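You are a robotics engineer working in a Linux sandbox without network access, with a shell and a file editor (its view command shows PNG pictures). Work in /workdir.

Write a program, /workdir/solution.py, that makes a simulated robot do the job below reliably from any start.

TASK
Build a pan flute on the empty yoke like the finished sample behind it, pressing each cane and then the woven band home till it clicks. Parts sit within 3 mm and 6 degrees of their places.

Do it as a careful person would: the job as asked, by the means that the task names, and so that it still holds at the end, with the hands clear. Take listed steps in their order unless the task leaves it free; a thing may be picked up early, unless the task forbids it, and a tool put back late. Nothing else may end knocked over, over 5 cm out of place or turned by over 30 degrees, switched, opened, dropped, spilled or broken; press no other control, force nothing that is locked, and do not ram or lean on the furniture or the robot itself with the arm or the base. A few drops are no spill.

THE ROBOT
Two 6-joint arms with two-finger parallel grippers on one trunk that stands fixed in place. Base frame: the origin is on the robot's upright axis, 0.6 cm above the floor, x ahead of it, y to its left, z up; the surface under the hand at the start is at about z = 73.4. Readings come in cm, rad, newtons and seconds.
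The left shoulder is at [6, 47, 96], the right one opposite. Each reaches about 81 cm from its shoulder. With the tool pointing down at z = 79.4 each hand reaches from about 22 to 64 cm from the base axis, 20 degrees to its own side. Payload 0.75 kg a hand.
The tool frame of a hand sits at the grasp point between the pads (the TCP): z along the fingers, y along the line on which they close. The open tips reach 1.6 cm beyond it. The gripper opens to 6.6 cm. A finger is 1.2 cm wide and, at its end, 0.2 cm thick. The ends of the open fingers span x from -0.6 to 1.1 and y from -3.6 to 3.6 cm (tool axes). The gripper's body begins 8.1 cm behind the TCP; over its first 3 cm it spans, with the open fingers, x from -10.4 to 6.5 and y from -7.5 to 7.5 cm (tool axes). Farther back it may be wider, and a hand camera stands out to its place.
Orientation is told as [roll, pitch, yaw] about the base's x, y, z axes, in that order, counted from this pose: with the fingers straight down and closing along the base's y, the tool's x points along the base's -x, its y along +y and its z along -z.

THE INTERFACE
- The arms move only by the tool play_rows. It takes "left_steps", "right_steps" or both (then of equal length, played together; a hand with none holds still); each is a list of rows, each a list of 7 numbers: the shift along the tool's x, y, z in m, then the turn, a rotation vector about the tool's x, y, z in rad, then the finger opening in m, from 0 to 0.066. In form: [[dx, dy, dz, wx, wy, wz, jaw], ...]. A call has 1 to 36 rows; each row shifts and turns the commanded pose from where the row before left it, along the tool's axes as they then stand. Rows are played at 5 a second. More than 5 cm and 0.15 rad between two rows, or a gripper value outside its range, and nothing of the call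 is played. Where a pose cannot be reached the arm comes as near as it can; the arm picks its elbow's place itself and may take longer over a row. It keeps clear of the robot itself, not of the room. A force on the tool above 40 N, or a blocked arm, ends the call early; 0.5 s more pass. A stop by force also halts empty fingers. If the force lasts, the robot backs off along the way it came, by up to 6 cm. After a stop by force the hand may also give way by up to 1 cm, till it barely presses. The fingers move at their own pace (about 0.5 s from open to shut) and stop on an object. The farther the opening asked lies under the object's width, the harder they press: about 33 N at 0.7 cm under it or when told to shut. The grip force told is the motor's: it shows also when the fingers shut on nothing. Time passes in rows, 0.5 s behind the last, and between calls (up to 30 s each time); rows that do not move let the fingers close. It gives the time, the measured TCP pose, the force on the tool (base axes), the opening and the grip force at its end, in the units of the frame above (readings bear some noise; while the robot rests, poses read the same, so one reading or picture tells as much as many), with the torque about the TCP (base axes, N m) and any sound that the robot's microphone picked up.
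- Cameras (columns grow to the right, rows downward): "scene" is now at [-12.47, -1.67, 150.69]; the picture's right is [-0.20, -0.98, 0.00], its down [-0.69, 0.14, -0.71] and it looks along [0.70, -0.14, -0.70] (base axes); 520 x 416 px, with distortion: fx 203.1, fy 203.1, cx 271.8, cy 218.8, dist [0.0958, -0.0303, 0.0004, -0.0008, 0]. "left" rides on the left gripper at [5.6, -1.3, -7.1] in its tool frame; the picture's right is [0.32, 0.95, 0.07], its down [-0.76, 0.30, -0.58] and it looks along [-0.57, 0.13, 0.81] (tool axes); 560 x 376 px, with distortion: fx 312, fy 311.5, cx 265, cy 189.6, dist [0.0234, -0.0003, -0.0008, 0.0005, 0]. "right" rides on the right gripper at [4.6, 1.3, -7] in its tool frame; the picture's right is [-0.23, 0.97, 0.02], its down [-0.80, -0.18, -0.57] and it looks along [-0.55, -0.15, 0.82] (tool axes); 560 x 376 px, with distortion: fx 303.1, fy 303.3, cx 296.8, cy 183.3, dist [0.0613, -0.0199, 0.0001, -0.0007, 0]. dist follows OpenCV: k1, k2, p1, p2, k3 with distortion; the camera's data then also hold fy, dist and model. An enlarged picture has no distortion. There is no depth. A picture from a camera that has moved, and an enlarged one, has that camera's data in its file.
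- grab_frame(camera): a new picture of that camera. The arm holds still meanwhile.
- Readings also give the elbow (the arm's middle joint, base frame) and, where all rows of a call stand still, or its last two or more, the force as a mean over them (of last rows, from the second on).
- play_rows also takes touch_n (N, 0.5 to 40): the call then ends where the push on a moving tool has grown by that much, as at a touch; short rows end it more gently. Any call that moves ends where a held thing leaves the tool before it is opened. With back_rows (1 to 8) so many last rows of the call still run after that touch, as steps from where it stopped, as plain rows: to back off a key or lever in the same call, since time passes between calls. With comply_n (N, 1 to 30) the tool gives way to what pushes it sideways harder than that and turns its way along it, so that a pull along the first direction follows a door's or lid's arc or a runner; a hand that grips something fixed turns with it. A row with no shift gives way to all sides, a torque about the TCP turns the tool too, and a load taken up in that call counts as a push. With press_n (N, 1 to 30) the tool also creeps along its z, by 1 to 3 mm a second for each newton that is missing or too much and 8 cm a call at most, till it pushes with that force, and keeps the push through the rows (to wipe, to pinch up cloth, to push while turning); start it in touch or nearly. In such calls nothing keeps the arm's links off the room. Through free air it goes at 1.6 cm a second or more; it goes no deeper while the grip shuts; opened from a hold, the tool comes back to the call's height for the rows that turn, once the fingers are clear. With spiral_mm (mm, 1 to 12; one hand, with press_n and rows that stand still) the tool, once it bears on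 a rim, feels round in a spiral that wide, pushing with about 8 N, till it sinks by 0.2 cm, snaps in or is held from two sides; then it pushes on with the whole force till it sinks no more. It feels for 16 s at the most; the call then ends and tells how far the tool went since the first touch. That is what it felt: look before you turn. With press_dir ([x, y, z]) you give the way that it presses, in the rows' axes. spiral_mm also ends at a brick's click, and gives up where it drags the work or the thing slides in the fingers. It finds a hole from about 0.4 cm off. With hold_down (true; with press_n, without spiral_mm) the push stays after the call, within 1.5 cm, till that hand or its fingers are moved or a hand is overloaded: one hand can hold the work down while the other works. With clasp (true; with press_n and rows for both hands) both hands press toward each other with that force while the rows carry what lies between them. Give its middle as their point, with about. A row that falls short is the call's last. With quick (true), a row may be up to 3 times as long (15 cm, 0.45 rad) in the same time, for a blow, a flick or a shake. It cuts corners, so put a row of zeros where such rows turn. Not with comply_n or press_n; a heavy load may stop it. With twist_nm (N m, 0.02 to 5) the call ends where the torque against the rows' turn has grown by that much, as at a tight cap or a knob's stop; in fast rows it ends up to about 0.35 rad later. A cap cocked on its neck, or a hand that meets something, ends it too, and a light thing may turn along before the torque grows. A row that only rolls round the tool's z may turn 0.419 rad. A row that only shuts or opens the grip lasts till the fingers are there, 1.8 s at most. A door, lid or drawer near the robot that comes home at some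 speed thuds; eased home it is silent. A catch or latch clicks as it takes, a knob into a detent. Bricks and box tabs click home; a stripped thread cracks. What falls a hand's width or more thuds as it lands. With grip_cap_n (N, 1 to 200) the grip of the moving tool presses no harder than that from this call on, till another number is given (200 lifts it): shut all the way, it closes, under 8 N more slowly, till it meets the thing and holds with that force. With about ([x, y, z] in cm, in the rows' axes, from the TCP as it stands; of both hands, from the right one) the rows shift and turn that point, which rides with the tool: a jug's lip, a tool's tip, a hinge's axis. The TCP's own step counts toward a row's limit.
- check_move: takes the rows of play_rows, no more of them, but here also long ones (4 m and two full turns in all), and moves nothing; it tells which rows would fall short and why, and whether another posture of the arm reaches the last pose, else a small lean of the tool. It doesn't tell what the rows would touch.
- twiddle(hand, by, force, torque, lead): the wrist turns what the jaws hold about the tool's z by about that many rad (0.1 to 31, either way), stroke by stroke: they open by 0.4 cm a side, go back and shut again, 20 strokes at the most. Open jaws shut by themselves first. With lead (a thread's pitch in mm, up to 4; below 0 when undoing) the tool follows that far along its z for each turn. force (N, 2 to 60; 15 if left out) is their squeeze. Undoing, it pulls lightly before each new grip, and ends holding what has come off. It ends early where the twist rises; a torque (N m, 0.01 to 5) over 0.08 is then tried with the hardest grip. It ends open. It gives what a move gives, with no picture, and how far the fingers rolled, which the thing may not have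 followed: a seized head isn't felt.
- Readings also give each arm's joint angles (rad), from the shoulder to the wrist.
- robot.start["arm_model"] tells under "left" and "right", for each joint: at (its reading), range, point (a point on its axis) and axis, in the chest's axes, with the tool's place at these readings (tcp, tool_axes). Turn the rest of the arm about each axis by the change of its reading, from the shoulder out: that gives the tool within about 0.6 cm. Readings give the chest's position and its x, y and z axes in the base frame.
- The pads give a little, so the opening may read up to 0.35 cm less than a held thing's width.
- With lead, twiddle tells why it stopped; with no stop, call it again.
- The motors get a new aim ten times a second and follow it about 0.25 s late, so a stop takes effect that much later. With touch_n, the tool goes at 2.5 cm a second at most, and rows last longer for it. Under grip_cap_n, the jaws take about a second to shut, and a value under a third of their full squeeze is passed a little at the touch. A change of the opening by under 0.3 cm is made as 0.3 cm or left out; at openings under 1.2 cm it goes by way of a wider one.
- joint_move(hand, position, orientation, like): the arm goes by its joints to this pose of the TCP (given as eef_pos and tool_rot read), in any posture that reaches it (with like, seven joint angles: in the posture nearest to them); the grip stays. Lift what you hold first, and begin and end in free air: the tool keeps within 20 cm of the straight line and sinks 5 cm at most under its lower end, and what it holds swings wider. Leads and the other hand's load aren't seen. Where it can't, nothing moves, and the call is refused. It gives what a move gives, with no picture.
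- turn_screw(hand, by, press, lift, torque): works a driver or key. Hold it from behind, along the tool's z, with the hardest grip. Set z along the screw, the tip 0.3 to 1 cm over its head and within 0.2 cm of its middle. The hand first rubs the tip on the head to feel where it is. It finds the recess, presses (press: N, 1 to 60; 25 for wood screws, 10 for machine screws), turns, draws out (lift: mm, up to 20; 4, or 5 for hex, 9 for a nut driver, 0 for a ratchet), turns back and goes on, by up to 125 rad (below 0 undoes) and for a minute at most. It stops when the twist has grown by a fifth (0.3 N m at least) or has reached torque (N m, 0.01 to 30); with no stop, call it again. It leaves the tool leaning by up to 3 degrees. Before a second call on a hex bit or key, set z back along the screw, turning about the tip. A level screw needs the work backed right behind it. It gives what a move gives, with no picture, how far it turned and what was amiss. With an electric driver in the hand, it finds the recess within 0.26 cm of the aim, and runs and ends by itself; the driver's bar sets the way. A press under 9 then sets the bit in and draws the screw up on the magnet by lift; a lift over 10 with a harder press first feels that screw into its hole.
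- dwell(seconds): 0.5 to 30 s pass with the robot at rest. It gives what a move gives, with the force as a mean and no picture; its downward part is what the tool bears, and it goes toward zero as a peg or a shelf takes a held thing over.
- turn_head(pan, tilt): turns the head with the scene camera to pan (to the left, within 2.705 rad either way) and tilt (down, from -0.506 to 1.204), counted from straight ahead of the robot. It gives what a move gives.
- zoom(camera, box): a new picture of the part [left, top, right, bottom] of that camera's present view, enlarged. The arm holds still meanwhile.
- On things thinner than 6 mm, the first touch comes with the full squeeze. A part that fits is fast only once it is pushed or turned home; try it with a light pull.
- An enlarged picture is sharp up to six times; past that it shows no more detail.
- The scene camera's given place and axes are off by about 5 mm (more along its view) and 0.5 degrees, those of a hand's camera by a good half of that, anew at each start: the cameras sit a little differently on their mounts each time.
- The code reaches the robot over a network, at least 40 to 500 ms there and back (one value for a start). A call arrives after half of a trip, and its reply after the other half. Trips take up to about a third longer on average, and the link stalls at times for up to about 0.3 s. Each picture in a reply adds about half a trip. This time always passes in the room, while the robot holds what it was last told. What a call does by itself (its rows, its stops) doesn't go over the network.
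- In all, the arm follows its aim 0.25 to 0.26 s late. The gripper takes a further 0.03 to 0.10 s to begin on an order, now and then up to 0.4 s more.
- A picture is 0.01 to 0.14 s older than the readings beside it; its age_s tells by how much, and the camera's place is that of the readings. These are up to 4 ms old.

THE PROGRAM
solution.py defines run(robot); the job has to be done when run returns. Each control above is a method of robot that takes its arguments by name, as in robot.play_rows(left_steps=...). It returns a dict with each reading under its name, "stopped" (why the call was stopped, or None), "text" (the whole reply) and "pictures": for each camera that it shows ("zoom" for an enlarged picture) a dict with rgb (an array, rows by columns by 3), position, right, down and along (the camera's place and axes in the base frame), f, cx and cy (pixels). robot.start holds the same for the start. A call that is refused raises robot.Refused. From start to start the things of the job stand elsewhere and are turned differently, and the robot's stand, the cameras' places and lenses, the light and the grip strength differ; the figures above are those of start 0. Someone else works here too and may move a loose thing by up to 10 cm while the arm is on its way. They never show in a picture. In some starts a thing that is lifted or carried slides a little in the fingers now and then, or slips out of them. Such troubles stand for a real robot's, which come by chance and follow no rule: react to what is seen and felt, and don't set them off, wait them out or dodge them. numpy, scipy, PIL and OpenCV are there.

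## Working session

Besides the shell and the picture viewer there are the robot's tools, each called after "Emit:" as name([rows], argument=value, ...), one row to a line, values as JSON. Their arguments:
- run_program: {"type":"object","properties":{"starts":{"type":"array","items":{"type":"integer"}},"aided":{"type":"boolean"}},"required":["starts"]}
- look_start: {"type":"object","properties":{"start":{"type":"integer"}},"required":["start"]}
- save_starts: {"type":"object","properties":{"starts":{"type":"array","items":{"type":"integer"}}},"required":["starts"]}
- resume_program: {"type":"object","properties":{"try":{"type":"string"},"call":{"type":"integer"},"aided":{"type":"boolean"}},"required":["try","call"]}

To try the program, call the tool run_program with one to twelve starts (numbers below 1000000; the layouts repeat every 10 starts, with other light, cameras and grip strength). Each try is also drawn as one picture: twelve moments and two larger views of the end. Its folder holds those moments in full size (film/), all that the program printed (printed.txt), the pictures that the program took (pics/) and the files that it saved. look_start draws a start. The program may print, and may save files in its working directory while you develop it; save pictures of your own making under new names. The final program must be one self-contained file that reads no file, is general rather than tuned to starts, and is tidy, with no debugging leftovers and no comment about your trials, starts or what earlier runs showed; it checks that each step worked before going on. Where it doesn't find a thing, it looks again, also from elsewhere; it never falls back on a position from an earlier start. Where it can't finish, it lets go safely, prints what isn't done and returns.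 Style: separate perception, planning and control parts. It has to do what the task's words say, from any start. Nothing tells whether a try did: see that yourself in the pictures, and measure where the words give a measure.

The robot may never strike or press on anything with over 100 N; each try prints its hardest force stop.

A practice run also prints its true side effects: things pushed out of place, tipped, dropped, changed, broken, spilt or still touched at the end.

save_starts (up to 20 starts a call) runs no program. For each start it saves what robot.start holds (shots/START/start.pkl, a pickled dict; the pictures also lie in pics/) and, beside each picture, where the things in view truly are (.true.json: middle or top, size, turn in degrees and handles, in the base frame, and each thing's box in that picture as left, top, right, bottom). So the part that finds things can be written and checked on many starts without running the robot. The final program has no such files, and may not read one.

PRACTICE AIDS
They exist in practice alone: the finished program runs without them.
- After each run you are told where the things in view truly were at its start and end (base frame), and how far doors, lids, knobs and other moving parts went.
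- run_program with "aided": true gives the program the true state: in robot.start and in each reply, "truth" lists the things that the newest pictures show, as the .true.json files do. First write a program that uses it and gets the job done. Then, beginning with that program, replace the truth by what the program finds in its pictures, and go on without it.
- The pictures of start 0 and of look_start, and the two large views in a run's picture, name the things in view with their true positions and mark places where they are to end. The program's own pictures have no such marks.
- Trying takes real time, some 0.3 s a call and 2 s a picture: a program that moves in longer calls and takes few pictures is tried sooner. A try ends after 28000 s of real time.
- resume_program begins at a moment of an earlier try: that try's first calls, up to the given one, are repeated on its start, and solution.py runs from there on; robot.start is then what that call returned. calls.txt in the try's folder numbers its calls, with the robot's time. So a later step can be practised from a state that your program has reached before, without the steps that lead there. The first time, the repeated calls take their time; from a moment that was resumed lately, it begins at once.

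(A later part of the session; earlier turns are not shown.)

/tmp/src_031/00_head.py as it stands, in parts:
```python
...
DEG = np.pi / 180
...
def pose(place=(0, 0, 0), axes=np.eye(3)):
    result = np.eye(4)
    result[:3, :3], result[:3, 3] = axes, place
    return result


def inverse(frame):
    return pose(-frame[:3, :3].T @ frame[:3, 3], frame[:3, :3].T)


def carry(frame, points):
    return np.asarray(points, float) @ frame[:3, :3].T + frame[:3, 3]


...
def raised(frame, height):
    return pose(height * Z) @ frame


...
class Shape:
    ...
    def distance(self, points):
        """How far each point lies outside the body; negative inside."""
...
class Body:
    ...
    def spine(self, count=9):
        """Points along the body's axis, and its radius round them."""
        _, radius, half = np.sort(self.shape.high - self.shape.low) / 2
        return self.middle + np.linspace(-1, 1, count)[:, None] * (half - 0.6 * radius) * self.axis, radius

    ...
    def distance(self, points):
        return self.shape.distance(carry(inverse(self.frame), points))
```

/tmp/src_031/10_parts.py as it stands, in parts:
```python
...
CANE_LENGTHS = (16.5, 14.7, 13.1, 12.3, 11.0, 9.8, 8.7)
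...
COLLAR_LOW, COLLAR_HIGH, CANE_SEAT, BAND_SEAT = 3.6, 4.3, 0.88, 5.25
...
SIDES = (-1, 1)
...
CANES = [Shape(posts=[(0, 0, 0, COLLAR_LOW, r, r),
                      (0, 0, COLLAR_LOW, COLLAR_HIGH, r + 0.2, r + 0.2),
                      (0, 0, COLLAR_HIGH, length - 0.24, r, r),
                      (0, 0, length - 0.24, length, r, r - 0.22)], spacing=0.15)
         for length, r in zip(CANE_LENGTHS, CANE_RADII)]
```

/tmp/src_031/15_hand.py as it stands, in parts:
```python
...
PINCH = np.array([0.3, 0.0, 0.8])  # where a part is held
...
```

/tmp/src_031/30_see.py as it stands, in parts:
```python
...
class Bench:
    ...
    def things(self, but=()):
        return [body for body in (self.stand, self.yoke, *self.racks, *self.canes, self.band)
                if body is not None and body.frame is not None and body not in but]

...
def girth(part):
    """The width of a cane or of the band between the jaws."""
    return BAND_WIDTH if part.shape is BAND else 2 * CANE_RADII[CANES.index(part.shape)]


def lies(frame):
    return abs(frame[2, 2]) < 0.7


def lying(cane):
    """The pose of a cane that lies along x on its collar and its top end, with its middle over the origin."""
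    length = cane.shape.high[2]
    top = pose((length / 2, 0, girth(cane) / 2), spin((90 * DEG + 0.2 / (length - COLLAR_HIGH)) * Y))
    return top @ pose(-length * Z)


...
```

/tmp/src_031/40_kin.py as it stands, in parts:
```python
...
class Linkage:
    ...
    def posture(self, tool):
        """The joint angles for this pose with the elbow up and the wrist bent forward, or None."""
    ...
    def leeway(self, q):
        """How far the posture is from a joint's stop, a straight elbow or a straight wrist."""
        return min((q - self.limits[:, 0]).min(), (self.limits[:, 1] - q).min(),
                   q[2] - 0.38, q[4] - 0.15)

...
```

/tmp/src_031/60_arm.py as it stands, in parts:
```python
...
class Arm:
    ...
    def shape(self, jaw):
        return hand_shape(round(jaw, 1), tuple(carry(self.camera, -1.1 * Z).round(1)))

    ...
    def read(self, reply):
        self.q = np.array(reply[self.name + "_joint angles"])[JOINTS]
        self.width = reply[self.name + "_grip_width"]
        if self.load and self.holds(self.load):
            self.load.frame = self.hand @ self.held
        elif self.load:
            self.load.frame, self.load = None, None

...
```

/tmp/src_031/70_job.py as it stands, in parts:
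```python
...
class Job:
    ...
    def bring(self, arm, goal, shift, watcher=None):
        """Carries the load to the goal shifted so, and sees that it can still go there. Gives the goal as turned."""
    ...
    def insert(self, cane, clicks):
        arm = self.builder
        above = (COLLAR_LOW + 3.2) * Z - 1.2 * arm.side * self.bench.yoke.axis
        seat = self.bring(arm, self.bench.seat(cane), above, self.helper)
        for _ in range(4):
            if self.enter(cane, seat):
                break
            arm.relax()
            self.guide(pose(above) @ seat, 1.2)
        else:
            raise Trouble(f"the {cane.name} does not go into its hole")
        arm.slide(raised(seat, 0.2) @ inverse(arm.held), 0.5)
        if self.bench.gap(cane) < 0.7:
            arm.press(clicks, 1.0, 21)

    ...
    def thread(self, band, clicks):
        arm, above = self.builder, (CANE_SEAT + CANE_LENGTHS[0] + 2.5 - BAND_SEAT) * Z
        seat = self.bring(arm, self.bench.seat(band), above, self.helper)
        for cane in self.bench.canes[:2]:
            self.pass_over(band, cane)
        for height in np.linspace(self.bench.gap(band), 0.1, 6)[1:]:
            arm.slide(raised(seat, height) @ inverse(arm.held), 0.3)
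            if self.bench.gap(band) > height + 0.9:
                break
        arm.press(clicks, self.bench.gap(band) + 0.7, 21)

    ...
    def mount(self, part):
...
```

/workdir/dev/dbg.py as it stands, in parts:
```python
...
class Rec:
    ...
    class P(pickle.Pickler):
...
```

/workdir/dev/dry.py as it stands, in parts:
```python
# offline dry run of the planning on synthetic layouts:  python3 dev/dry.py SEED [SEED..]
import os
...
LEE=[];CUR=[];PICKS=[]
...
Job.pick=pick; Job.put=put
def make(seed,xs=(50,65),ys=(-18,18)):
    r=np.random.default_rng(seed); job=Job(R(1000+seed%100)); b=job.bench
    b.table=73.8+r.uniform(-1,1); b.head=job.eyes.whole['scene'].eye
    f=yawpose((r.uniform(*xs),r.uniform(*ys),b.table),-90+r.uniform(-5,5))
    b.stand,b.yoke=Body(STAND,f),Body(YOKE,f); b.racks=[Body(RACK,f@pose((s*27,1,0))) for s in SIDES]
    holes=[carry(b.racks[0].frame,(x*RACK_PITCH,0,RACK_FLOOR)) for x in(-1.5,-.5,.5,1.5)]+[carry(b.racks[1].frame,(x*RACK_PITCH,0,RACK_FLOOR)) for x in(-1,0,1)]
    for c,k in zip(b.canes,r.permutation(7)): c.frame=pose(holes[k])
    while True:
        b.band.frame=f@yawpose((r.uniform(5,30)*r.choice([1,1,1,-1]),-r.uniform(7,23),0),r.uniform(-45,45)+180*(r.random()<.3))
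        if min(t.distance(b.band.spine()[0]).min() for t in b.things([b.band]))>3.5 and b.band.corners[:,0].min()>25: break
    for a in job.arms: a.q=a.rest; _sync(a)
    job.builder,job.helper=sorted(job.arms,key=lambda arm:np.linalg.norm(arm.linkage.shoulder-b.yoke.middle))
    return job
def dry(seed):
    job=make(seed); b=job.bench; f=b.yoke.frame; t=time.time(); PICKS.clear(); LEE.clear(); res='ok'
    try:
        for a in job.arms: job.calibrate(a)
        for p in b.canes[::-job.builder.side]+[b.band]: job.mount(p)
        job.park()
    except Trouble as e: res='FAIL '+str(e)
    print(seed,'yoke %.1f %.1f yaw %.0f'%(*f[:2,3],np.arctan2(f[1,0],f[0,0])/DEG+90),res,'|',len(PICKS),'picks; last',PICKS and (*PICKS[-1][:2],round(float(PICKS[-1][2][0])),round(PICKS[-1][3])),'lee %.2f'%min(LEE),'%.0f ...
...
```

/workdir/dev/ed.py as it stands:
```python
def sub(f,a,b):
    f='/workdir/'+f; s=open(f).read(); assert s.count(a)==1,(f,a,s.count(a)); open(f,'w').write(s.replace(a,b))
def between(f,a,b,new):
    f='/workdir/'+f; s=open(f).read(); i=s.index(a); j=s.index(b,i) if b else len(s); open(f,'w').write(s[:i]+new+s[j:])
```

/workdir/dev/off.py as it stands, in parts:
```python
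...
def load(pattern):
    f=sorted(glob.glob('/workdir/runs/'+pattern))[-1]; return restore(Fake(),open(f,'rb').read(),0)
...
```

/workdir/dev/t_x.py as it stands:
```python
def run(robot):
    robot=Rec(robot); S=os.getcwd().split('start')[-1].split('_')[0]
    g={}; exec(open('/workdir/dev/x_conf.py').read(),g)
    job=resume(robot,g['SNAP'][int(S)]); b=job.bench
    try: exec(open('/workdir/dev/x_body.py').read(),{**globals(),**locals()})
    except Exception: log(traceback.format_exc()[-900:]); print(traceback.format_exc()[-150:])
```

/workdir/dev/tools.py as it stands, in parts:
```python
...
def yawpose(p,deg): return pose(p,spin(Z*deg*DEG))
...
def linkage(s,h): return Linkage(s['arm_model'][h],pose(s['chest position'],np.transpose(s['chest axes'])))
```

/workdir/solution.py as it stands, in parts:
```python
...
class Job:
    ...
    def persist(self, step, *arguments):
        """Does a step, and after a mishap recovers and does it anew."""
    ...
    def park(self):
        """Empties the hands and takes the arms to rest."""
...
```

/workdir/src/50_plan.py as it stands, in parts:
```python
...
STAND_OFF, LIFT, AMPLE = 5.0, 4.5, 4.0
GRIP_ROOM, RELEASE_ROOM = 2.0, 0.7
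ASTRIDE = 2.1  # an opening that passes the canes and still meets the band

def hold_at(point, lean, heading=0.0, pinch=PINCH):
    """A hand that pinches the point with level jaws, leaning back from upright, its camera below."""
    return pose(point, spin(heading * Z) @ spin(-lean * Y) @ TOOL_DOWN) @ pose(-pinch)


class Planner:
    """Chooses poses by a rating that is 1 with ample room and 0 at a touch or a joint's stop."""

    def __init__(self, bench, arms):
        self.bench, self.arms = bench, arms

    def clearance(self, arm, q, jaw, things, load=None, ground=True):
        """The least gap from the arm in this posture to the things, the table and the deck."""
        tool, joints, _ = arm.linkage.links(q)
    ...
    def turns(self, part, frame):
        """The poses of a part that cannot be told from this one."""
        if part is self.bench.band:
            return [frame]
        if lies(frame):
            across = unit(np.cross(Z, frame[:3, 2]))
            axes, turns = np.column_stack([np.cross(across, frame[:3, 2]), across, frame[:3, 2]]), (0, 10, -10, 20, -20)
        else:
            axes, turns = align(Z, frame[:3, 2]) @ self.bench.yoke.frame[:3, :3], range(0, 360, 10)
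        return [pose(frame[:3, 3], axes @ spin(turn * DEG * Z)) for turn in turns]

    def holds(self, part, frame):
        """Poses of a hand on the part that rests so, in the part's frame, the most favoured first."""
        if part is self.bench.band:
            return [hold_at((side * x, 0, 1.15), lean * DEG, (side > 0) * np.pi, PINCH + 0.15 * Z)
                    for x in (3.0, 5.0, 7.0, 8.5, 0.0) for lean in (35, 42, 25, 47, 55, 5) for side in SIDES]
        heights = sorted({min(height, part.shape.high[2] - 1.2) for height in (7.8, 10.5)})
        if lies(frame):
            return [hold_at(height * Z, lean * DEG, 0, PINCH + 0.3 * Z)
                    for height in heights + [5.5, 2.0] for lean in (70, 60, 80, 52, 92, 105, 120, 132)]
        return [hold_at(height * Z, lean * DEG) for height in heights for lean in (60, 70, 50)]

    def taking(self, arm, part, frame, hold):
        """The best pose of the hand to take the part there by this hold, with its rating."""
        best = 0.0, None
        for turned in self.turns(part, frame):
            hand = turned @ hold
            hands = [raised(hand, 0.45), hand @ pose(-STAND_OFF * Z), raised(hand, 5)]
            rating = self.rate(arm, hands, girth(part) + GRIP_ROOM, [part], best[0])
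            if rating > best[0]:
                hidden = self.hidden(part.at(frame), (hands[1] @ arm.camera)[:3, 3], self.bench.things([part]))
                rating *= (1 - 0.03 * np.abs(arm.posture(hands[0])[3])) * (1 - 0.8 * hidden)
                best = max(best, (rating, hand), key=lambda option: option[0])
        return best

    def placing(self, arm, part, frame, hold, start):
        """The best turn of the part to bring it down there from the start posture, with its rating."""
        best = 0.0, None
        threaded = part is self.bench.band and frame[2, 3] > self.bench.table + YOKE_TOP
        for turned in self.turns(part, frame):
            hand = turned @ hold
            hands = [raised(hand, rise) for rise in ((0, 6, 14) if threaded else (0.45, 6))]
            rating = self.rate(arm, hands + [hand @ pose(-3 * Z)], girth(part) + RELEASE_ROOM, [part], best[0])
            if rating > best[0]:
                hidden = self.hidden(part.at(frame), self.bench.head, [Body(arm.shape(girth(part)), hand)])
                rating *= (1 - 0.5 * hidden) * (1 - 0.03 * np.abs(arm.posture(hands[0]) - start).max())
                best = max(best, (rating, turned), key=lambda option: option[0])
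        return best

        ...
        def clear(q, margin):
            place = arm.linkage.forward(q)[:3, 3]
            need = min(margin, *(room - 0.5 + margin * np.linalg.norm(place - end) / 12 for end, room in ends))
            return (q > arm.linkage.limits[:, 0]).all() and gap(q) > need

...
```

```bash
cd /workdir && python3 - <<'EOF'
exec(open('/workdir/dev/ed.py').read())
sub('src/50_plan.py','''                    for x in (3.0, 5.0, 7.0, 8.5, 0.0) for lean in (35, 42, 25, 47, 55, 5) for side in SIDES]''',
'''                    for leans in ((35, 42, 25, 47, 5), (55,))
                    for x in (3.0, 5.0, 7.0, 8.5, 0.0) for lean in leans for side in SIDES]''')
sub('src/50_plan.py','((0, 6, 14) if threaded','((0, 6, OVER_CANES) if threaded')
sub('src/50_plan.py','''ASTRIDE = 2.1''','''OVER_CANES = CANE_SEAT + CANE_LENGTHS[0] + 2.5 - BAND_SEAT  # how high over its seat the band arrives
ASTRIDE = 2.1''')
sub('src/70_job.py','''        arm, above = self.builder, (CANE_SEAT + CANE_LENGTHS[0] + 2.5 - BAND_SEAT) * Z
        seat = self.bring(arm, self.bench.seat(band), above, self.helper)''','''        arm = self.builder
        seat = self.bring(arm, self.bench.seat(band), OVER_CANES * Z, self.helper)''')
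sub('dev/dry.py','''    f=yawpose((r.uniform(*xs),r.uniform(*ys),b.table),-90+r.uniform(-5,5))
''','''    while True:
        f=yawpose((r.uniform(*xs),r.uniform(*ys),b.table),-90+r.uniform(-5,5))
        if np.hypot(f[0,3]-6,47-abs(f[1,3]))<70: break
''')
sub('dev/dry.py','xs=(50,65),ys=(-18,18)','xs=(48,63),ys=(-20,20)')
EOF
(seq 100 219 | timeout 570 xargs -P 2 -n 10 python3 dev/dry.py > /tmp/dry1.txt 2>&1); wc -l /tmp/dry1.txt; grep -v " ok " /tmp/dry1.txt; awk '/ ok /{if ($(NF-1)<0.09) print}' /tmp/dry1.txt; grep -c ", 55)" /tmp/dry1.txt
```

```text
120 /tmp/dry1.txt
183 yoke 61.5 7.5 yaw -4 FAIL no way was found to take the band | 10 picks; last ('l', 're', 0, 60) lee 0.18 21s
126 yoke 62.1 -17.4 yaw 5 ok | 11 picks; last ('r', 'ba', 9, 42) lee 0.08 10s
1
```

```bash
cd /workdir && cat > dev/fall.py <<'EOF'
# offline: can a cane that lies somewhere be fetched?  python3 dev/fall.py SEEDS
exec(open('/workdir/dev/dry.py').read())
def scene(seed):
    job=make(seed,(51,60),(-17,11)); b=job.bench; r=np.random.default_rng(seed+7)
    order=b.canes[::-job.builder.side]; k=r.integers(7); c=order[k]
    for p in order[:k]: p.frame=b.seat(p); b.seated.append(p)
    src=c.frame[:3,3]; dst=b.seat(c)[:3,3]; mid=carry(b.stand.frame,-14*Y)*(1,.4,1)
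    if np.linalg.norm((src-job.builder.linkage.shoulder)[:2])>72: src,dst=((src,mid),(mid,dst))[r.integers(2)]
    while True:
        p=src+(dst-src)*r.random()+5*r.normal(size=3); c.frame=yawpose((*p[:2],b.table),r.uniform(0,360))@lying(c)
        if min(t.distance(c.spine(30)[0]).min() for t in b.things([c]))>girth(c)/2+.1: return job,c
def fall(seed):
    job,c=scene(seed); b=job.bench; m=inverse(b.stand.frame)@c.frame; mid=carry(inverse(b.stand.frame),c.middle); t=time.time(); res='ok'; PICKS.clear()
    gap=min(t.distance(c.spine(30)[0]).min() for t in b.things([c]))-girth(c)/2
    far=min(np.linalg.norm((c.middle-a.linkage.shoulder)[:2]) for a in job.arms)
    try: job.mount(c)
    except Trouble as e: res='FAIL '+str(e)[:14]
    print(seed,c.name[:3],'rel %.0f %.0f dir %.0f gap %.1f far %.0f'%(*mid[:2],np.arctan2(m[1,2],m[0,2])/DEG,gap,far),res,[(p[0],p[1],round(p[2][2]),round(p[3])) for p in PICKS],'%.0fs'%(time.time()-t),flush=True)
if 'fall' in sys.argv[0]:
    for s in sys.argv[1:]: fall(int(s))
EOF
(seq 0 79 | timeout 570 xargs -P 2 -n 10 python3 dev/fall.py > /tmp/fall1.txt 2>&1); wc -l /tmp/fall1.txt; grep -v " ok " /tmp/fall1.txt | sort -n
```

```text
80 /tmp/fall1.txt
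0 pur rel -17 8 dir -156 gap 2.1 far 73 FAIL no way was fou [] 10s
11 pur rel 6 9 dir 140 gap 2.6 far 70 FAIL no way was fou [] 9s
15 blu rel 21 11 dir 21 gap 5.5 far 65 FAIL no way was fou [] 7s
26 pur rel 33 6 dir 6 gap 1.2 far 54 FAIL no way was fou [] 6s
28 pur rel 5 10 dir 105 gap 2.6 far 78 FAIL no way was fou [] 7s
31 blu rel 6 8 dir 139 gap 0.8 far 68 FAIL no way was fou [] 10s
43 blu rel -8 7 dir 175 gap 2.4 far 65 FAIL no way was fou [] 9s
50 red rel 8 9 dir 142 gap 0.3 far 73 FAIL no way was fou [] 4s
62 pur rel 9 7 dir 26 gap 1.1 far 72 FAIL no way was fou [] 2s
```

```bash
cd /workdir && python3 - <<'EOF'
exec(open('/workdir/dev/ed.py').read())
sub('src/50_plan.py','''        heights = sorted({min(height, part.shape.high[2] - 1.2) for height in (7.8, 10.5)})
        if lies(frame):
            return [hold_at(height * Z, lean * DEG, 0, PINCH + 0.3 * Z)
                    for height in heights + [5.5, 2.0] for lean in (70, 60, 80, 52, 92, 105, 120, 132)]''',
'''        highest = part.shape.high[2] - 1.2
        heights = sorted({min(height, highest) for height in (7.8, 10.5)})
        if lies(frame):
            return [hold_at(height * Z, lean * DEG, 0, PINCH + 0.3 * Z)
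                    for height in dict.fromkeys(heights + [5.5, highest, 2.5, 1.0])
                    for lean in (70, 60, 80, 52, 92, 105, 120, 132, 40, 140)]''')
sub('src/50_plan.py','''            axes, turns = np.column_stack([np.cross(across, frame[:3, 2]), across, frame[:3, 2]]), (0, 10, -10, 20, -20)
''','''            axes = np.column_stack([np.cross(across, frame[:3, 2]), across, frame[:3, 2]])
            turns = sorted(range(-30, 31, 10), key=abs)
''')
sub('src/50_plan.py','GRIP_ROOM, RELEASE_ROOM = 2.0, 0.7','RELEASE_ROOM = 0.7')
sub('src/50_plan.py','''class Planner:''','''def opening(part, frame):
    """How far the jaws open to take a part that rests so. A lying cane leaves them less room."""
    return girth(part) + (1.3 if lies(frame) else 2.0)


class Planner:''')
sub('src/50_plan.py','girth(part) + GRIP_ROOM','opening(part, frame)')
sub('src/70_job.py','girth(part) + GRIP_ROOM','opening(part, part.frame)')
EOF
echo 0 11 15 26 28 31 43 50 62 | xargs -P 2 -n 2 python3 dev/fall.py 2>&1 | sort -n
cat > /tmp/t8.py <<'EOF'
exec(open('/workdir/dev/dry.py').read())
import io
def SH():
    d={k:v for k,v in globals().items() if isinstance(v,(type,Shape))}; d.update({f'cane{i}':c for i,c in enumerate(CANES)}); return d
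class U(pickle.Unpickler):
    def persistent_load(s,k): return SH()[k]
for f,k in (('031_start142/snaps/snap_196_a.pkl',3),('031_start141/snaps/snap_373_band.pkl',7)):
    job=U(open('/workdir/runs/'+f,'rb')).load(); b=job.bench; c=(b.canes+[b.band])[k]; print(c.frame[:3,3],c.frame[:3,2],c.middle); PICKS.clear(); LEE.clear()
    try: job.mount(c)
    except Trouble as e: print(e)
    print(PICKS,LEE and min(LEE))
EOF
python3 /tmp/t8.py
```

```text
0 pur rel -17 8 dir -156 gap 2.1 far 73 FAIL no way was fou [] 15s
11 pur rel 6 9 dir 140 gap 2.6 far 70 ok [('r', 'pu', 2, 40), ('r', 'pu', 8, 13)] 12s
15 blu rel 21 11 dir 21 gap 5.5 far 65 ok [('r', 'bl', 8, 20)] 15s
26 pur rel 33 6 dir 6 gap 1.2 far 54 ok [('r', 'pu', 7, 10)] 10s
28 pur rel 5 10 dir 105 gap 2.6 far 78 FAIL no way was fou [] 12s
31 blu rel 6 8 dir 139 gap 0.8 far 68 FAIL no way was fou [] 18s
43 blu rel -8 7 dir 175 gap 2.4 far 65 FAIL no way was fou [] 17s
50 red rel 8 9 dir 142 gap 0.3 far 73 FAIL no way was fou [] 7s
62 pur rel 9 7 dir 26 gap 1.1 far 72 FAIL no way was fou [] 3s
[61.275 -3.599 73.969] [-0.99   0.139 -0.005] [55.184 -2.744 73.937]
no way was found to take the green cane
[] []
[ 51.002 -20.531  73.443] [ 0.002 -0.001  1.   ] [ 51.004 -20.532  74.243]
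[('r', 'ba', array([ 5.063, -0.   ,  1.286]), np.float64(25.11070316953215)), ('r', 'ba', array([ 8.623, -0.   ,  1.236]), np.float64(54.99999504492932))] 0.024307591289077335
```

```bash
cd /workdir && cat >> /tmp/t8.py <<'EOF'
print(np.round(LEE,2))
job=U(open('/workdir/runs/031_start142/snaps/snap_196_a.pkl','rb')).load(); b=job.bench; c=b.canes[3]; P=job.planner
print([ (r.frame[:3,3]) for r in b.racks], [round(t.distance(c.spine(30)[0]).min(),1) for t in b.things([c])])
for arm in job.arms:
  for lean in (40,52,70,80):
    for fr in P.turns(c,c.frame)[:7:1][::2]+P.turns(c,c.frame)[3:4]:
        hand=fr@hold_at(11.1*Z,lean*DEG,0,PINCH+.3*Z); o=[]
        for h in [raised(hand, 0.45), hand @ pose(-STAND_OFF * Z), raised(hand, 5)]:
            q=arm.posture(h); o.append(None if q is None else 'l%.2f c%.2f'%(arm.linkage.leeway(q),P.clearance(arm,q,2.96,b.things([c]))))
        if all(o): print(arm.name,lean,'%.0f'%(np.arcsin(hand[2,1])/DEG),*o)
EOF
python3 /tmp/t8.py | tail -n +6
```

```text
[0.39 0.32 0.34 0.37 0.4  0.28 0.24 0.31 0.11 0.07 0.1  0.13 0.17 0.15 0.2  0.19 0.17 0.15 0.12 0.09 0.06 0.02 0.1 ]
[array([53.19 ,  9.506, 73.019]), array([ 55.118, -44.507,  73.004])] [np.float64(1.6), np.float64(5.7), np.float64(1.1), np.float64(30.6), np.float64(7.7), np.float64(10.1), np.float64(12.4), np.float64(35.4), np.float64(45.7), np.float64(13.8), np.float64(22.5)]
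left 40 0 l0.11 c-1.44 l0.25 c1.30 l0.21 c2.40
left 40 10 l0.17 c-1.75 l0.31 c0.94 l0.27 c2.12
left 40 20 l0.20 c-1.99 l0.33 c0.56 l0.29 c1.88
left 40 30 l0.22 c-2.17 l0.29 c0.15 l0.21 c1.70
left 52 0 l0.10 c-0.41 l0.26 c3.46 l0.19 c2.48
left 52 10 l0.18 c-0.41 l0.34 c3.14 l0.27 c2.21
left 52 20 l0.19 c-0.39 l0.17 c2.79 l0.24 c1.98
left 70 10 l0.08 c-0.37 l0.25 c2.62 l0.16 c2.40
left 70 20 l0.17 c-0.45 l0.33 c2.13 l0.25 c2.08
left 70 30 l0.21 c-0.57 l0.24 c1.57 l0.30 c1.80
left 80 20 l0.05 c-0.68 l0.22 c1.92 l0.13 c2.08
left 80 30 l0.13 c-0.76 l0.19 c-0.01 l0.21 c1.80
right 40 0 l0.09 c-1.44 l0.20 c1.30 l0.19 c2.40
right 40 -20 l0.20 c-1.99 l0.33 c0.56 l0.31 c2.56
right 52 0 l0.10 c-0.41 l0.23 c3.46 l0.19 c2.48
right 52 -20 l0.26 c-0.38 l0.36 c3.14 l0.36 c2.74
right 70 0 l0.01 c-0.38 l0.14 c3.02 l0.08 c2.68
right 70 -20 l0.26 c-0.37 l0.39 c1.42 l0.35 c1.59
right 80 -20 l0.22 c-0.33 l0.36 c-0.05 l0.30 c1.32
```

```bash
cd /workdir && python3 - <<'EOF'
exec(open('/workdir/dev/ed.py').read())
sub('src/50_plan.py','''        highest = part.shape.high[2] - 1.2
        heights = sorted({min(height, highest) for height in (7.8, 10.5)})''','''        heights = sorted({min(height, part.shape.length - 1.2) for height in (7.8, 10.5)})''')
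sub('src/50_plan.py','dict.fromkeys(heights + [5.5, highest, 2.5, 1.0])','heights + [5.5, 2.5, part.shape.length - 0.6, 0.6]')
sub('src/50_plan.py','((0, 6, OVER_CANES) if threaded','((1, 6, OVER_CANES) if threaded')
EOF
python3 /tmp/t8.py | head -5; grep -n "" runs/031_start142/calls.txt | sed -n '187p'; ls runs/031_start142/snaps | grep green;  sed -n 1,30p dev/t_drop.py; cat dev/drop_conf.py
```

```text
[61.275 -3.599 73.969] [-0.99   0.139 -0.005] [55.184 -2.744 73.937]
[('r', 'gr', array([-0.278,  0.049, 11.803]), np.float64(22.535836948253085))] 0.17835092709593603
[ 51.002 -20.531  73.443] [ 0.002 -0.001  1.   ] [ 51.004 -20.532  74.243]
[('r', 'ba', array([ 5.063, -0.   ,  1.286]), np.float64(25.11070316953215)), ('r', 'ba', array([ 8.623, -0.   ,  1.236]), np.float64(54.99999504492932))] 0.024307591289077335
[0.39 0.32 0.34 0.37 0.4  0.28 0.24 0.31 0.11 0.07 0.1  0.13 0.17 0.15 0.2  0.19 0.17 0.15 0.12 0.09 0.06 0.02 0.1 ]
187:187 349.7 s zoom
snap_164_green.pkl
snap_187_green.pkl
snap_208_green.pkl
snap_221_green.pkl
snap_234_green.pkl
snap_247_green.pkl
snap_260_green.pkl
# fault injection for testing the recovery: opens the jaws in the middle of one carry
_S=int(os.getcwd().split('start')[-1].split('_')[0]); _g={}; exec(open('/workdir/dev/drop_conf.py').read(),_g)
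_WHAT,_WATCHED,_SHARE=_g['DROP'][_S]; _DONE=[]
_B=Job.bring
def _bring(s,arm,goal,shift,watcher=None):
    if not _DONE and arm.load.name.startswith(_WHAT) and bool(watcher)==_WATCHED:
        _DONE.append(arm.load); play=arm.play
        def p(aims):
            del arm.play; k=max(1,int(len(aims)*_SHARE))
            play(aims[:k]); log('DROP',arm.load.name,arm.load.middle)
            s.link.call('play_rows',**{arm.name+'_steps':[[0]*6+[(arm.width+1)/100]]*3})
            play(aims[k-1:])
        arm.play=p
    return _B(s,arm,goal,shift,watcher)
Job.bring=_bring
_M2=Job.mount
def _m2(s,p):
    if _DONE and _DONE[0] in s.bench.seated and _g.get('STOP'): print('recovered'); raise SystemExit
    return _M2(s,p)
Job.mount=_m2
DROP={1:('red',True,0.5),2:('orange',True,1.0),4:('red',True,0.6),10:('red',True,0.5),11:('orange',False,0.6),12:('red',True,0.3),13:('orange',False,0.3),15:('blue',True,0.7),17:('band',True,0.5),18:('orange',True,0.6),20:('band',True,0.95),21:('band',True,0.2)}
STOP=True
```

```bash
cd /workdir && cat > dev/x_conf.py <<'EOF'
SNAP={141:'/workdir/runs/031_start141/snaps/snap_373_band.pkl',142:'/workdir/runs/031_start142/snaps/snap_187_green.pkl'}
EOF
cat > dev/x_body.py <<'EOF'
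for part in [p for p in b.canes[::-job.builder.side]+[b.band] if p not in b.seated][:1]:
    job.persist(job.mount,part)
job.park(); print('mounted',part.name)
EOF
cat src/*.py dev/dbg.py dev/t_x.py > solution.py
```

```text
(no output)
```

Emit:
resume_program(try="031_start142", call=187)

```text
start 142: the program ran to its end; ended at 454 s after 50 calls; force stops 0; side effects: none; picture: runs/037_start142/film.png
truly, at the start (base frame, cm): red-banded cane middle [53.9, 7.1, 81.8], turned -88.0 degrees; orange-banded cane middle [55.8, -44.3, 80.9], turned -88.0 degrees; yellow-banded cane middle [53.5, 17.5, 80.1], turned -88.0 degrees; green-banded cane middle [54.1, 1.9, 79.7], turned -88.0 degrees; teal-banded cane middle [55.6, -39.1, 79.0], turned -88.0 degrees; blue-banded cane middle [56.0, -49.5, 78.4], turned -88.0 degrees; purple-banded cane middle [53.7, 12.3, 77.9], turned -88.0 degrees; woven band middle [35.0, -27.3, 73.8], turned -77.0 degrees; flute yoke middle [53.8, -17.4, 77.7], turned -88.0 degrees; finished sample flute middle [82.8, -16.3, 91.2], turned -88.0 degrees
truly, at the end (base frame, cm): red-banded cane middle [53.5, -11.0, 82.2], turned 157.0 degrees; orange-banded cane middle [53.6, -13.4, 81.3], turned -69.0 degrees; yellow-banded cane middle [53.7, -15.6, 80.5], turned -115.0 degrees; green-banded cane middle [53.8, -17.8, 80.1], turned 75.0 degrees; teal-banded cane middle [55.6, -39.1, 79.0], turned -88.0 degrees; blue-banded cane middle [56.0, -49.5, 78.4], turned -88.0 degrees; purple-banded cane middle [53.7, 12.3, 77.9], turned -88.0 degrees; woven band middle [35.0, -27.3, 73.8], turned -77.0 degrees; flute yoke middle [53.7, -17.4, 77.7], turned -88.0 degrees
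mounted green cane
```

Emit:
resume_program(try="031_start141", call=373)

```text
start 141: the program ran to its end; ended at 836 s after 147 calls; force stops 0; side effects: none; picture: runs/038_start141/film.png
truly, at the start (base frame, cm): red-banded cane middle [64.1, -35.3, 82.5], turned -89.0 degrees; orange-banded cane middle [62.9, 16.0, 81.6], turned -89.0 degrees; yellow-banded cane middle [62.6, 26.4, 80.8], turned -89.0 degrees; green-banded cane middle [64.0, -30.1, 80.4], turned -89.0 degrees; teal-banded cane middle [63.0, 10.9, 79.8], turned -89.0 degrees; blue-banded cane middle [62.7, 21.2, 79.2], turned -89.0 degrees; purple-banded cane middle [64.2, -40.5, 78.6], turned -89.0 degrees; woven band middle [51.8, -19.9, 74.6], turned -70.0 degrees; flute yoke middle [62.5, -8.4, 78.5], turned -89.0 degrees
truly, at the end (base frame, cm): red-banded cane middle [62.3, -2.0, 82.9], turned -89.0 degrees; orange-banded cane middle [62.4, -4.3, 82.0], turned -180.0 degrees; yellow-banded cane middle [62.4, -6.6, 81.2], turned -120.0 degrees; green-banded cane middle [62.5, -8.8, 80.8], turned -84.0 degrees; teal-banded cane middle [62.5, -10.9, 80.2], turned -171.0 degrees; blue-banded cane middle [62.6, -13.0, 79.6], turned -113.0 degrees; purple-banded cane middle [62.6, -14.9, 79.0], turned -68.0 degrees; woven band middle [48.1, -2.8, 74.6], turned -88.0 degrees
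Trying again, as the yoke has shifted on its stand.
Trying again, as no way was found to take the band.
Trying again, as no way was found to take the band.
Trying again, as no way was found to take the band.
Trying again, as no way was found to take the band.
Trying again, as no way was found to take the band.
olution.py", line 1607, in fetch
    raise Trouble(f"no way was found to take the {part.name}")
<run_path>.Trouble: no way was found to take the band
```

```bash
cd /workdir && grep -v "transfer.*none" runs/038_start141/dbg.txt | grep -v "fit .* watch" | sed -n '1,/TROUBLE/p' | cut -c1-150 | tail -n +18 | grep -v "> guide\|> travel" | head -75
```

```text
[373]    transfer right band 0.62 at [ 5.06 -0.    1.29] lean 25 az 110 q [ 0.27  0.91  1.22  0.5   1.12 -1.89]
[373]    transfer right band 0.12 at [8.62 0.   1.24] lean 55 az 121 q [ 0.27  1.06  1.17  0.93  1.42 -2.26]
[373]    transfer right band 0.12 at [8.62 0.   1.24] lean 55 az 121 q [ 0.12  1.02  1.27  0.85  1.47 -2.38]
[373]    transfer right band 0.12 at [8.62 0.   1.24] lean 55 az 61 q [ 0.61  0.74  1.97  2.44  0.61 -2.8 ]
[373]    transfer right band 0.11 at [8.62 0.   1.24] lean 55 az 61 q [ 0.77  0.82  1.75  2.53  0.46 -2.74]
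[373]    transfer right band 0.11 at [8.62 0.   1.24] lean 55 az 61 q [ 0.41  0.69  2.13  2.29  0.74 -2.84]
[373]    transfer right band 0.11 at [8.62 0.   1.24] lean 55 az 61 q [ 0.89  0.94  1.45  2.5   0.27 -2.61]
[373]    transfer right band 0.11 at [8.62 0.   1.24] lean 55 az 61 q [ 0.17  0.66  2.21  2.07  0.83 -2.86]
[373]    transfer right band 0.11 at [8.62 0.   1.24] lean 55 az 61 q [ 0.7   0.69  2.13  2.64  0.69 -2.95]
[373]    transfer right band 0.11 at [8.62 0.   1.24] lean 55 az 61 q [ 0.85  0.76  1.9   2.77  0.52 -2.93]
[373]    transfer right band 0.11 at [8.62 0.   1.24] lean 55 az 61 q [ 0.48  0.64  2.29  2.46  0.82 -2.99]
[373]    transfer right band 0.11 at [ 8.62 -0.    1.24] lean 55 az 61 q [ 0.97  0.87  1.61  2.88  0.33 -2.94]
[373]    transfer right band 0.11 at [8.62 0.   1.24] lean 55 az 61 q [ 0.2   0.63  2.39  2.21  0.91 -3.02]
[373]    transfer right band 0.05 at [7.12 0.   1.24] lean 55 az 31 q [ 1.07  0.71  2.03 -2.39  0.66  2.83]
[373]    transfer right band 0.05 at [7.12 0.   1.24] lean 55 az 31 q [ 1.16  0.82  1.73 -2.04  0.57  2.5 ]
[373]    transfer right band 0.04 at [7.12 0.   1.24] lean 55 az 31 q [ 0.93  0.65  2.29 -2.68  0.8   3.04]
[373]    transfer right band 0.05 at [7.12 0.   1.24] lean 55 az 31 q [ 1.22  0.99  1.34 -1.61  0.55  2.06]
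[373] > pick right band  t=0
[375]     fit 1 find_hand  11 sup [0.76] [379] step [0.1  0.02 0.19] [-0.12  0.28 -0.1 ]
[375]     fit 2 sight band 1 sup [0.91] [881] step [-0.05 -0.04  0.  ] [-0.32 -0.34  0.07]
[376]    slide right miss mm [0.69 2.3  0.21] deg [-0.08  0.05 -0.04] F [-8. -2.  4.] w 4.97
[377]    slide right miss mm [-0.15 -0.7   0.01] deg [ 0.09  0.04 -0.02] F [ 9.  3. -4.] w 4.97
[378]    grip right 0.0 -> 2.89 33.0
[379]    slide right miss mm [-0.17 -0.99 -3.32] deg [-0.37  0.25 -0.24] F [ 6.  1. -4.] w 2.89
[380]    slide right miss mm [ 1.98 -0.67  2.47] deg [-0.22 -0.55  0.06] F [10.  2. -4.] w 2.89
[381]    slide right miss mm [-2.24  0.14 -2.98] deg [0.17 0.4  0.5 ] F [ 1.  0. -5.] w 2.89
[381] > put right  t=605
[381] > bring right   t=605
[383]    WATCH mm [ -59.72 -191.5   -26.81] tilt [0.61 0.55] yaw 29.4 pinch [5.2 0.1 1.6] f 5
[384]    slide right miss mm [ 1.76 -2.71 -0.26] deg [ 0.17 -0.07  0.14] F [-9. -6.  0.] w 2.89
[385]    slide right miss mm [0.39 1.1  0.08] deg [-0.03 -0.34 -0.25] F [-8. -6.  2.] w 2.89
[386]    slide right miss mm [-0.57  0.81  1.16] deg [0.15 0.17 0.11] F [-7. -4.  1.] w 2.89
[387]    slide right miss mm [-0.87  0.54  2.48] deg [0.12 0.18 0.3 ] F [1. 2. 5.] w 2.89
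[387] > release right t=614
[388]    grip right 3.74 -> 3.77 0.0
[389]    slide right miss mm [-1.23 -2.53 -4.98] deg [-0.39  0.06 -0.32] F [ 8.  6. -5.] w 3.77
[389]    transfer right band 0.12 at [ 8.62 -0.    1.24] lean 55 az 122 q [ 0.41  1.16  0.95  0.98  1.39 -2.1 ]
[389]    transfer right band 0.12 at [8.62 0.   1.24] lean 55 az 91 q [ 0.4   0.91  1.52  1.39  0.91 -2.24]
[389]    transfer left band 0.72 at [-8.56  0.    1.29] lean 25 az -58 q [ 0.89  0.73  1.6   0.13  0.41 -0.23]
[389]    transfer right band 0.65 at [ 3.06 -0.    1.29] lean 25 az 122 q [ 0.66  1.    1.04  0.5   1.13 -1.69]
[389]    transfer right band 0.12 at [8.62 0.   1.24] lean 55 az 91 q [ 0.54  1.    1.31  1.37  0.83 -2.06]
[389]    transfer left band 0.63 at [-3.06  0.    1.29] lean 25 az -58 q [ 0.9   0.88  1.3   0.08  0.57 -0.17]
[389]    transfer right band 0.62 at [ 8.56 -0.    1.29] lean 25 az 122 q [ 0.56  0.98  1.06  0.5   1.16 -1.78]
[389]    transfer right band 0.12 at [8.62 0.   1.24] lean 55 az 91 q [ 0.23  0.86  1.64  1.33  0.99 -2.36]
[389]    transfer right band 0.12 at [8.62 0.   1.24] lean 55 az 91 q [ 0.67  1.14  0.99  1.25  0.78 -1.78]
[389]    transfer left band 0.63 at [-3.06  0.    1.29] lean 25 az -58 q [ 0.9   0.88  1.3   0.08  0.57 -0.17]
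[389]    transfer right band 0.26 at [ 8.61 -0.    1.25] lean 47 az 122 q [ 0.44  1.1   1.    0.87  1.31 -2.04]
[389]    transfer right band 0.12 at [8.62 0.   1.24] lean 55 az 91 q [ 0.05  0.84  1.7   1.22  1.08 -2.43]
[389]    transfer right band 0.12 at [8.62 0.   1.24] lean 55 az 91 q [ 0.44  0.82  1.74  1.53  0.87 -2.41]
[389]    transfer right band 0.12 at [8.62 0.   1.24] lean 55 az 91 q [ 0.6   0.9   1.55  1.54  0.78 -2.24]
[389]    transfer right band 0.12 at [8.62 0.   1.24] lean 55 az 91 q [ 0.26  0.77  1.86  1.44  0.95 -2.52]
[389]    transfer right band 0.12 at [8.62 0.   1.24] lean 55 az 91 q [ 0.73  1.02  1.27  1.44  0.7  -1.99]
[389]    transfer right band 0.12 at [8.62 0.   1.24] lean 55 az 91 q [ 0.06  0.75  1.92  1.3   1.04 -2.58]
[389]    transfer right band 0.06 at [ 7.12 -0.    1.24] lean 55 az 121 q [ 0.13  1.16  0.94  0.85  1.58 -2.24]
[389]    transfer right band 0.12 at [8.62 0.   1.24] lean 55 az 121 q [ 0.41  1.15  0.96  0.98  1.39 -2.1 ]
[389]    transfer left band 0.64 at [-3.06  0.    1.29] lean 25 az -58 q [ 0.9   0.88  1.3   0.08  0.57 -0.17]
[389]    transfer right band 0.63 at [5.06 0.   1.29] lean 25 az 122 q [ 0.62  0.99  1.05  0.5   1.13 -1.72]
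[389]    transfer right band 0.12 at [8.62 0.   1.24] lean 55 az 121 q [ 0.27  1.06  1.17  0.93  1.42 -2.26]
[389]    transfer right band 0.12 at [8.62 0.   1.24] lean 55 az 121 q [ 0.12  1.02  1.27  0.85  1.47 -2.38]
[389]    transfer right band 0.12 at [8.62 0.   1.24] lean 55 az 61 q [ 0.61  0.74  1.97  2.44  0.61 -2.8 ]
[389]    transfer right band 0.11 at [8.62 0.   1.24] lean 55 az 61 q [ 0.77  0.82  1.75  2.53  0.46 -2.74]
[389]    transfer right band 0.11 at [8.62 0.   1.24] lean 55 az 61 q [ 0.41  0.69  2.13  2.29  0.74 -2.84]
[389]    transfer right band 0.11 at [8.62 0.   1.24] lean 55 az 61 q [ 0.89  0.94  1.45  2.5   0.27 -2.61]
[389]    transfer right band 0.11 at [8.62 0.   1.24] lean 55 az 61 q [ 0.17  0.66  2.21  2.07  0.83 -2.86]
[389]    transfer right band 0.11 at [8.62 0.   1.24] lean 55 az 61 q [ 0.7   0.69  2.13  2.64  0.69 -2.95]
[389]    transfer right band 0.11 at [8.62 0.   1.24] lean 55 az 61 q [ 0.85  0.76  1.9   2.77  0.52 -2.93]
[389]    transfer right band 0.11 at [8.62 0.   1.24] lean 55 az 61 q [ 0.48  0.64  2.29  2.46  0.82 -2.99]
[389]    transfer right band 0.11 at [ 8.62 -0.    1.24] lean 55 az 61 q [ 0.97  0.87  1.61  2.88  0.33 -2.94]
[389]    transfer right band 0.11 at [8.62 0.   1.24] lean 55 az 61 q [ 0.2   0.63  2.39  2.21  0.91 -3.02]
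[389]    transfer right band 0.05 at [7.12 0.   1.24] lean 55 az 31 q [ 1.07  0.71  2.03 -2.39  0.66  2.83]
[389]    transfer right band 0.05 at [7.12 0.   1.24] lean 55 az 31 q [ 1.16  0.82  1.73 -2.04  0.57  2.5 ]
[389]    transfer right band 0.04 at [7.12 0.   1.24] lean 55 az 31 q [ 0.93  0.65  2.29 -2.68  0.8   3.04]
[389]    transfer right band 0.05 at [7.12 0.   1.24] lean 55 az 31 q [ 1.22  0.99  1.34 -1.61  0.55  2.06]
[389] > pick right band  t=618
[391]     fit 6 find_hand  11 sup [0.76] [560] step [0.17 0.06 0.16] [-0.09  0.01 -0.17]
```

```bash
cd /workdir && sed -i 's/^wrap(Planner,.transfer.,_t)/_PK=Job.pick\ndef _pk(s,arm,part,hand): _t(s,(0,hand),arm,part,part.frame,None); return _PK(s,arm,part,hand)\nJob.pick=_pk/' dev/dbg.py; grep -v "transfer" runs/038_start141/dbg.txt | sed -n '/^\[391\]/,/> park/p' | cut -c1-140 | grep -v "> guide\|> travel" | awk '!/fit .* watch/ || !seen[$1]++' | head -60
```

```text
[391]     fit 6 find_hand  11 sup [0.76] [560] step [0.17 0.06 0.16] [-0.09  0.01 -0.17]
[391]     fit 7 sight band 1 sup [0.96] [327] step [-0.27  0.   -0.05] [ 0.11 -0.44  0.48]
[392]    slide right miss mm [-2.69 -0.44 -1.25] deg [-0.21  0.35  0.14] F [ 3. -0.  1.] w 4.99
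[393]    slide right miss mm [1.37 1.81 1.86] deg [ 0.36 -0.44  0.09] F [-10.  -4.   2.] w 4.99
[394]    slide right miss mm [-0.22 -1.74 -1.86] deg [-0.19  0.17 -0.17] F [ 5.  2. -2.] w 4.99
[395]    slide right miss mm [-0.29 -0.55 -0.77] deg [-0.2   0.24 -0.14] F [-4. -2. -1.] w 4.99
[396]    grip right 0.0 -> 2.89 33.1
[397]    slide right miss mm [ 0.18 -0.09  0.05] deg [ 0.13 -0.3   0.29] F [10.  5. -7.] w 2.89
[398]    slide right miss mm [ 0.6  -0.23  0.3 ] deg [-0.26  0.03 -0.09] F [10.  4. -5.] w 2.89
[399]    slide right miss mm [-0.94  0.3   0.6 ] deg [-0.26  0.06 -0.07] F [11.  4. -5.] w 2.89
[399] > thread band  t=640
[399] > bring right   left t=640
[400] > post_helper t=643
[402]     fit 10 watch band 1 sup [0.77 0.67] [813, 611] step [-0.24 -0.05  0.02] [0.33 0.62 0.39]
[402]    WATCH mm [ -2.99  -5.06 146.82] tilt [0.65 0.5 ] yaw 1.3 pinch [8.6 0.2 1.2] f 12
[402] > pass_over band red cane t=643
[403]    slide right miss mm [-0.07 -2.76 -1.19] deg [ 0.15  0.24 -0.27] F [16.  5. -1.] w 2.89
[406]     fit 15 watch band 1 sup [0.76 0.66] [828, 607] step [ 0.06 -0.04 -0.02] [-0.11 -0.68 -0.43]
[406]    WATCH mm [  3.16   1.58 130.98] tilt [ 0.03 -0.43] yaw -0.7 pinch [8.5 0.2 1.2] f 15
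[407]    slide right miss mm [ 0.39 -1.5   0.77] deg [-0.21 -0.09 -0.33] F [-15.  -4.  -1.] w 2.89
[410]     fit 18 watch band 1 sup [0.78 0.66] [824, 606] step [-0.02  0.04 -0.02] [-0.05  0.13  0.16]
[410]    WATCH mm [  1.22   0.4  130.45] tilt [-0.26  0.04] yaw -0.2 pinch [8.6 0.2 1.3] f 18
[411]    slide right miss mm [0.33 1.72 1.49] deg [-0.11 -0.21  0.2 ] F [-6. -3. -0.] w 2.89
[415]     fit 21 watch band 1 sup [0.78 0.65] [815, 596] step [ 0.02 -0.06 -0.02] [-0.05  0.14 -0.09]
[415]    WATCH mm [ -2.06   2.05 132.3 ] tilt [ 0.27 -0.45] yaw -0.1 pinch [8.5 0.2 1.3] f 21
[416]    slide right miss mm [-1.57 -1.35 -3.22] deg [-0.08  0.57  0.08] F [11.  3. -3.] w 2.89
[419]     fit 24 watch band 1 sup [0.78 0.64] [824, 608] step [-0.02  0.03  0.03] [ 0.07 -0.08  0.19]
[419]    WATCH mm [  0.99  -2.39 125.42] tilt [-0.    0.49] yaw 0.3 pinch [8.6 0.2 1.3] f 24
[420]    slide right miss mm [ 0.99 -1.14 -0.22] deg [-0.13  0.06 -0.29] F [-6. -2. -2.] w 2.89
[423]     fit 27 watch band 1 sup [0.78 0.65] [822, 601] step [ 0.03 -0.    0.02] [-0.02 -0.06 -0.02]
[423]    WATCH mm [  1.24   1.77 128.09] tilt [-0.15  0.01] yaw -0.3 pinch [8.6 0.2 1.2] f 27
[424]    slide right miss mm [-0.67  1.6   3.66] deg [ 0.18 -0.23  0.1 ] F [ 3. -1.  3.] w 2.89
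[427]     fit 30 watch band 1 sup [0.77 0.63] [819, 599] step [ 0.04 -0.03 -0.09] [2.56 0.15 0.24]
[427]    WATCH mm [ -1.77  -0.75 117.21] tilt [ 2.73 -0.14] yaw 0.3 pinch [8.5 0.1 1.3] f 30
[428]    slide right miss mm [ 0.44 -0.03 -3.46] deg [0.16 0.16 0.14] F [-2. -1. -4.] w 2.89
[431]     fit 33 watch band 1 sup [0.77 0.65] [814, 603] step [-0.04 -0.02  0.04] [-0.04 -0.09 -0.03]
[431]    WATCH mm [  0.18  -0.17 129.41] tilt [0.12 0.06] yaw 0.1 pinch [8.5 0.2 1.3] f 33
[432]    slide right miss mm [-2.62 -0.05 -2.26] deg [-0.49  0.46  0.22] F [-14.  -4.  -1.] w 2.89
[436]     fit 36 watch band 1 sup [0.79 0.63] [813, 591] step [ 0.27 -0.01  0.  ] [-0.14  0.73 -0.31]
[436]    WATCH mm [  0.38  -0.87 105.88] tilt [-0.64  1.39] yaw 0.0 pinch [ 8.5 -0.1  1.3] f 36
[436] > pass_over band orange cane t=675
[437]    slide right miss mm [1.96 0.56 6.71] deg [-0.09 -0.55 -0.15] F [16.  4. -1.] w 2.89
[440]     fit 39 watch band 1 sup [0.75 0.64] [809, 585] step [-0.3   0.01  0.02] [0.49 1.7  0.91]
[440]    WATCH mm [-0.8  -2.36 99.86] tilt [0.43 1.15] yaw 0.8 pinch [8.5 0.2 1.2] f 39
[441]    slide right miss mm [-0.11  0.28 -2.23] deg [ 0.18  0.24 -0.37] F [14.  3. -2.] w 2.89
[444]     fit 42 watch band 1 sup [0.75 0.6 ] [830, 595] step [-0.26  0.   -0.03] [ 0.03 -0.71  0.26]
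[444]    WATCH mm [ -0.43  -2.4  112.03] tilt [ 0.21 -0.48] yaw -0.1 pinch [8.5 0.5 1.3] f 42
[445]    slide right miss mm [-0.35  1.01  0.34] deg [ 0.07 -0.35  0.44] F [-16.  -3.   0.] w 2.89
[448]     fit 45 watch band 1 sup [0.75 0.58] [840, 606] step [-0.13 -0.03  0.05] [-0.07 -0.46 -0.16]
[448]    WATCH mm [ -0.78  -1.85 113.08] tilt [-0.01 -0.81] yaw 0.3 pinch [8.5 0.6 1.2] f 45
[449]    slide right miss mm [ 0.88 -0.52  1.9 ] deg [-0.07 -0.37  0.05] F [-16.  -2.  -1.] w 2.89
[453]     fit 48 watch band 1 sup [0.76 0.54] [841, 604] step [-0.22  0.02 -0.07] [-0.03 -0.89 -0.12]
[453]    WATCH mm [  0.32  -1.3  111.5 ] tilt [-0.14 -1.18] yaw 0.0 pinch [8.5 0.8 1.3] f 48
[454]    slide right miss mm [-0.2  -0.17 -1.23] deg [0.05 0.04 0.03] F [-15.  -2.   0.] w 2.89
[457] > recover t=692
[457] > park t=692
```

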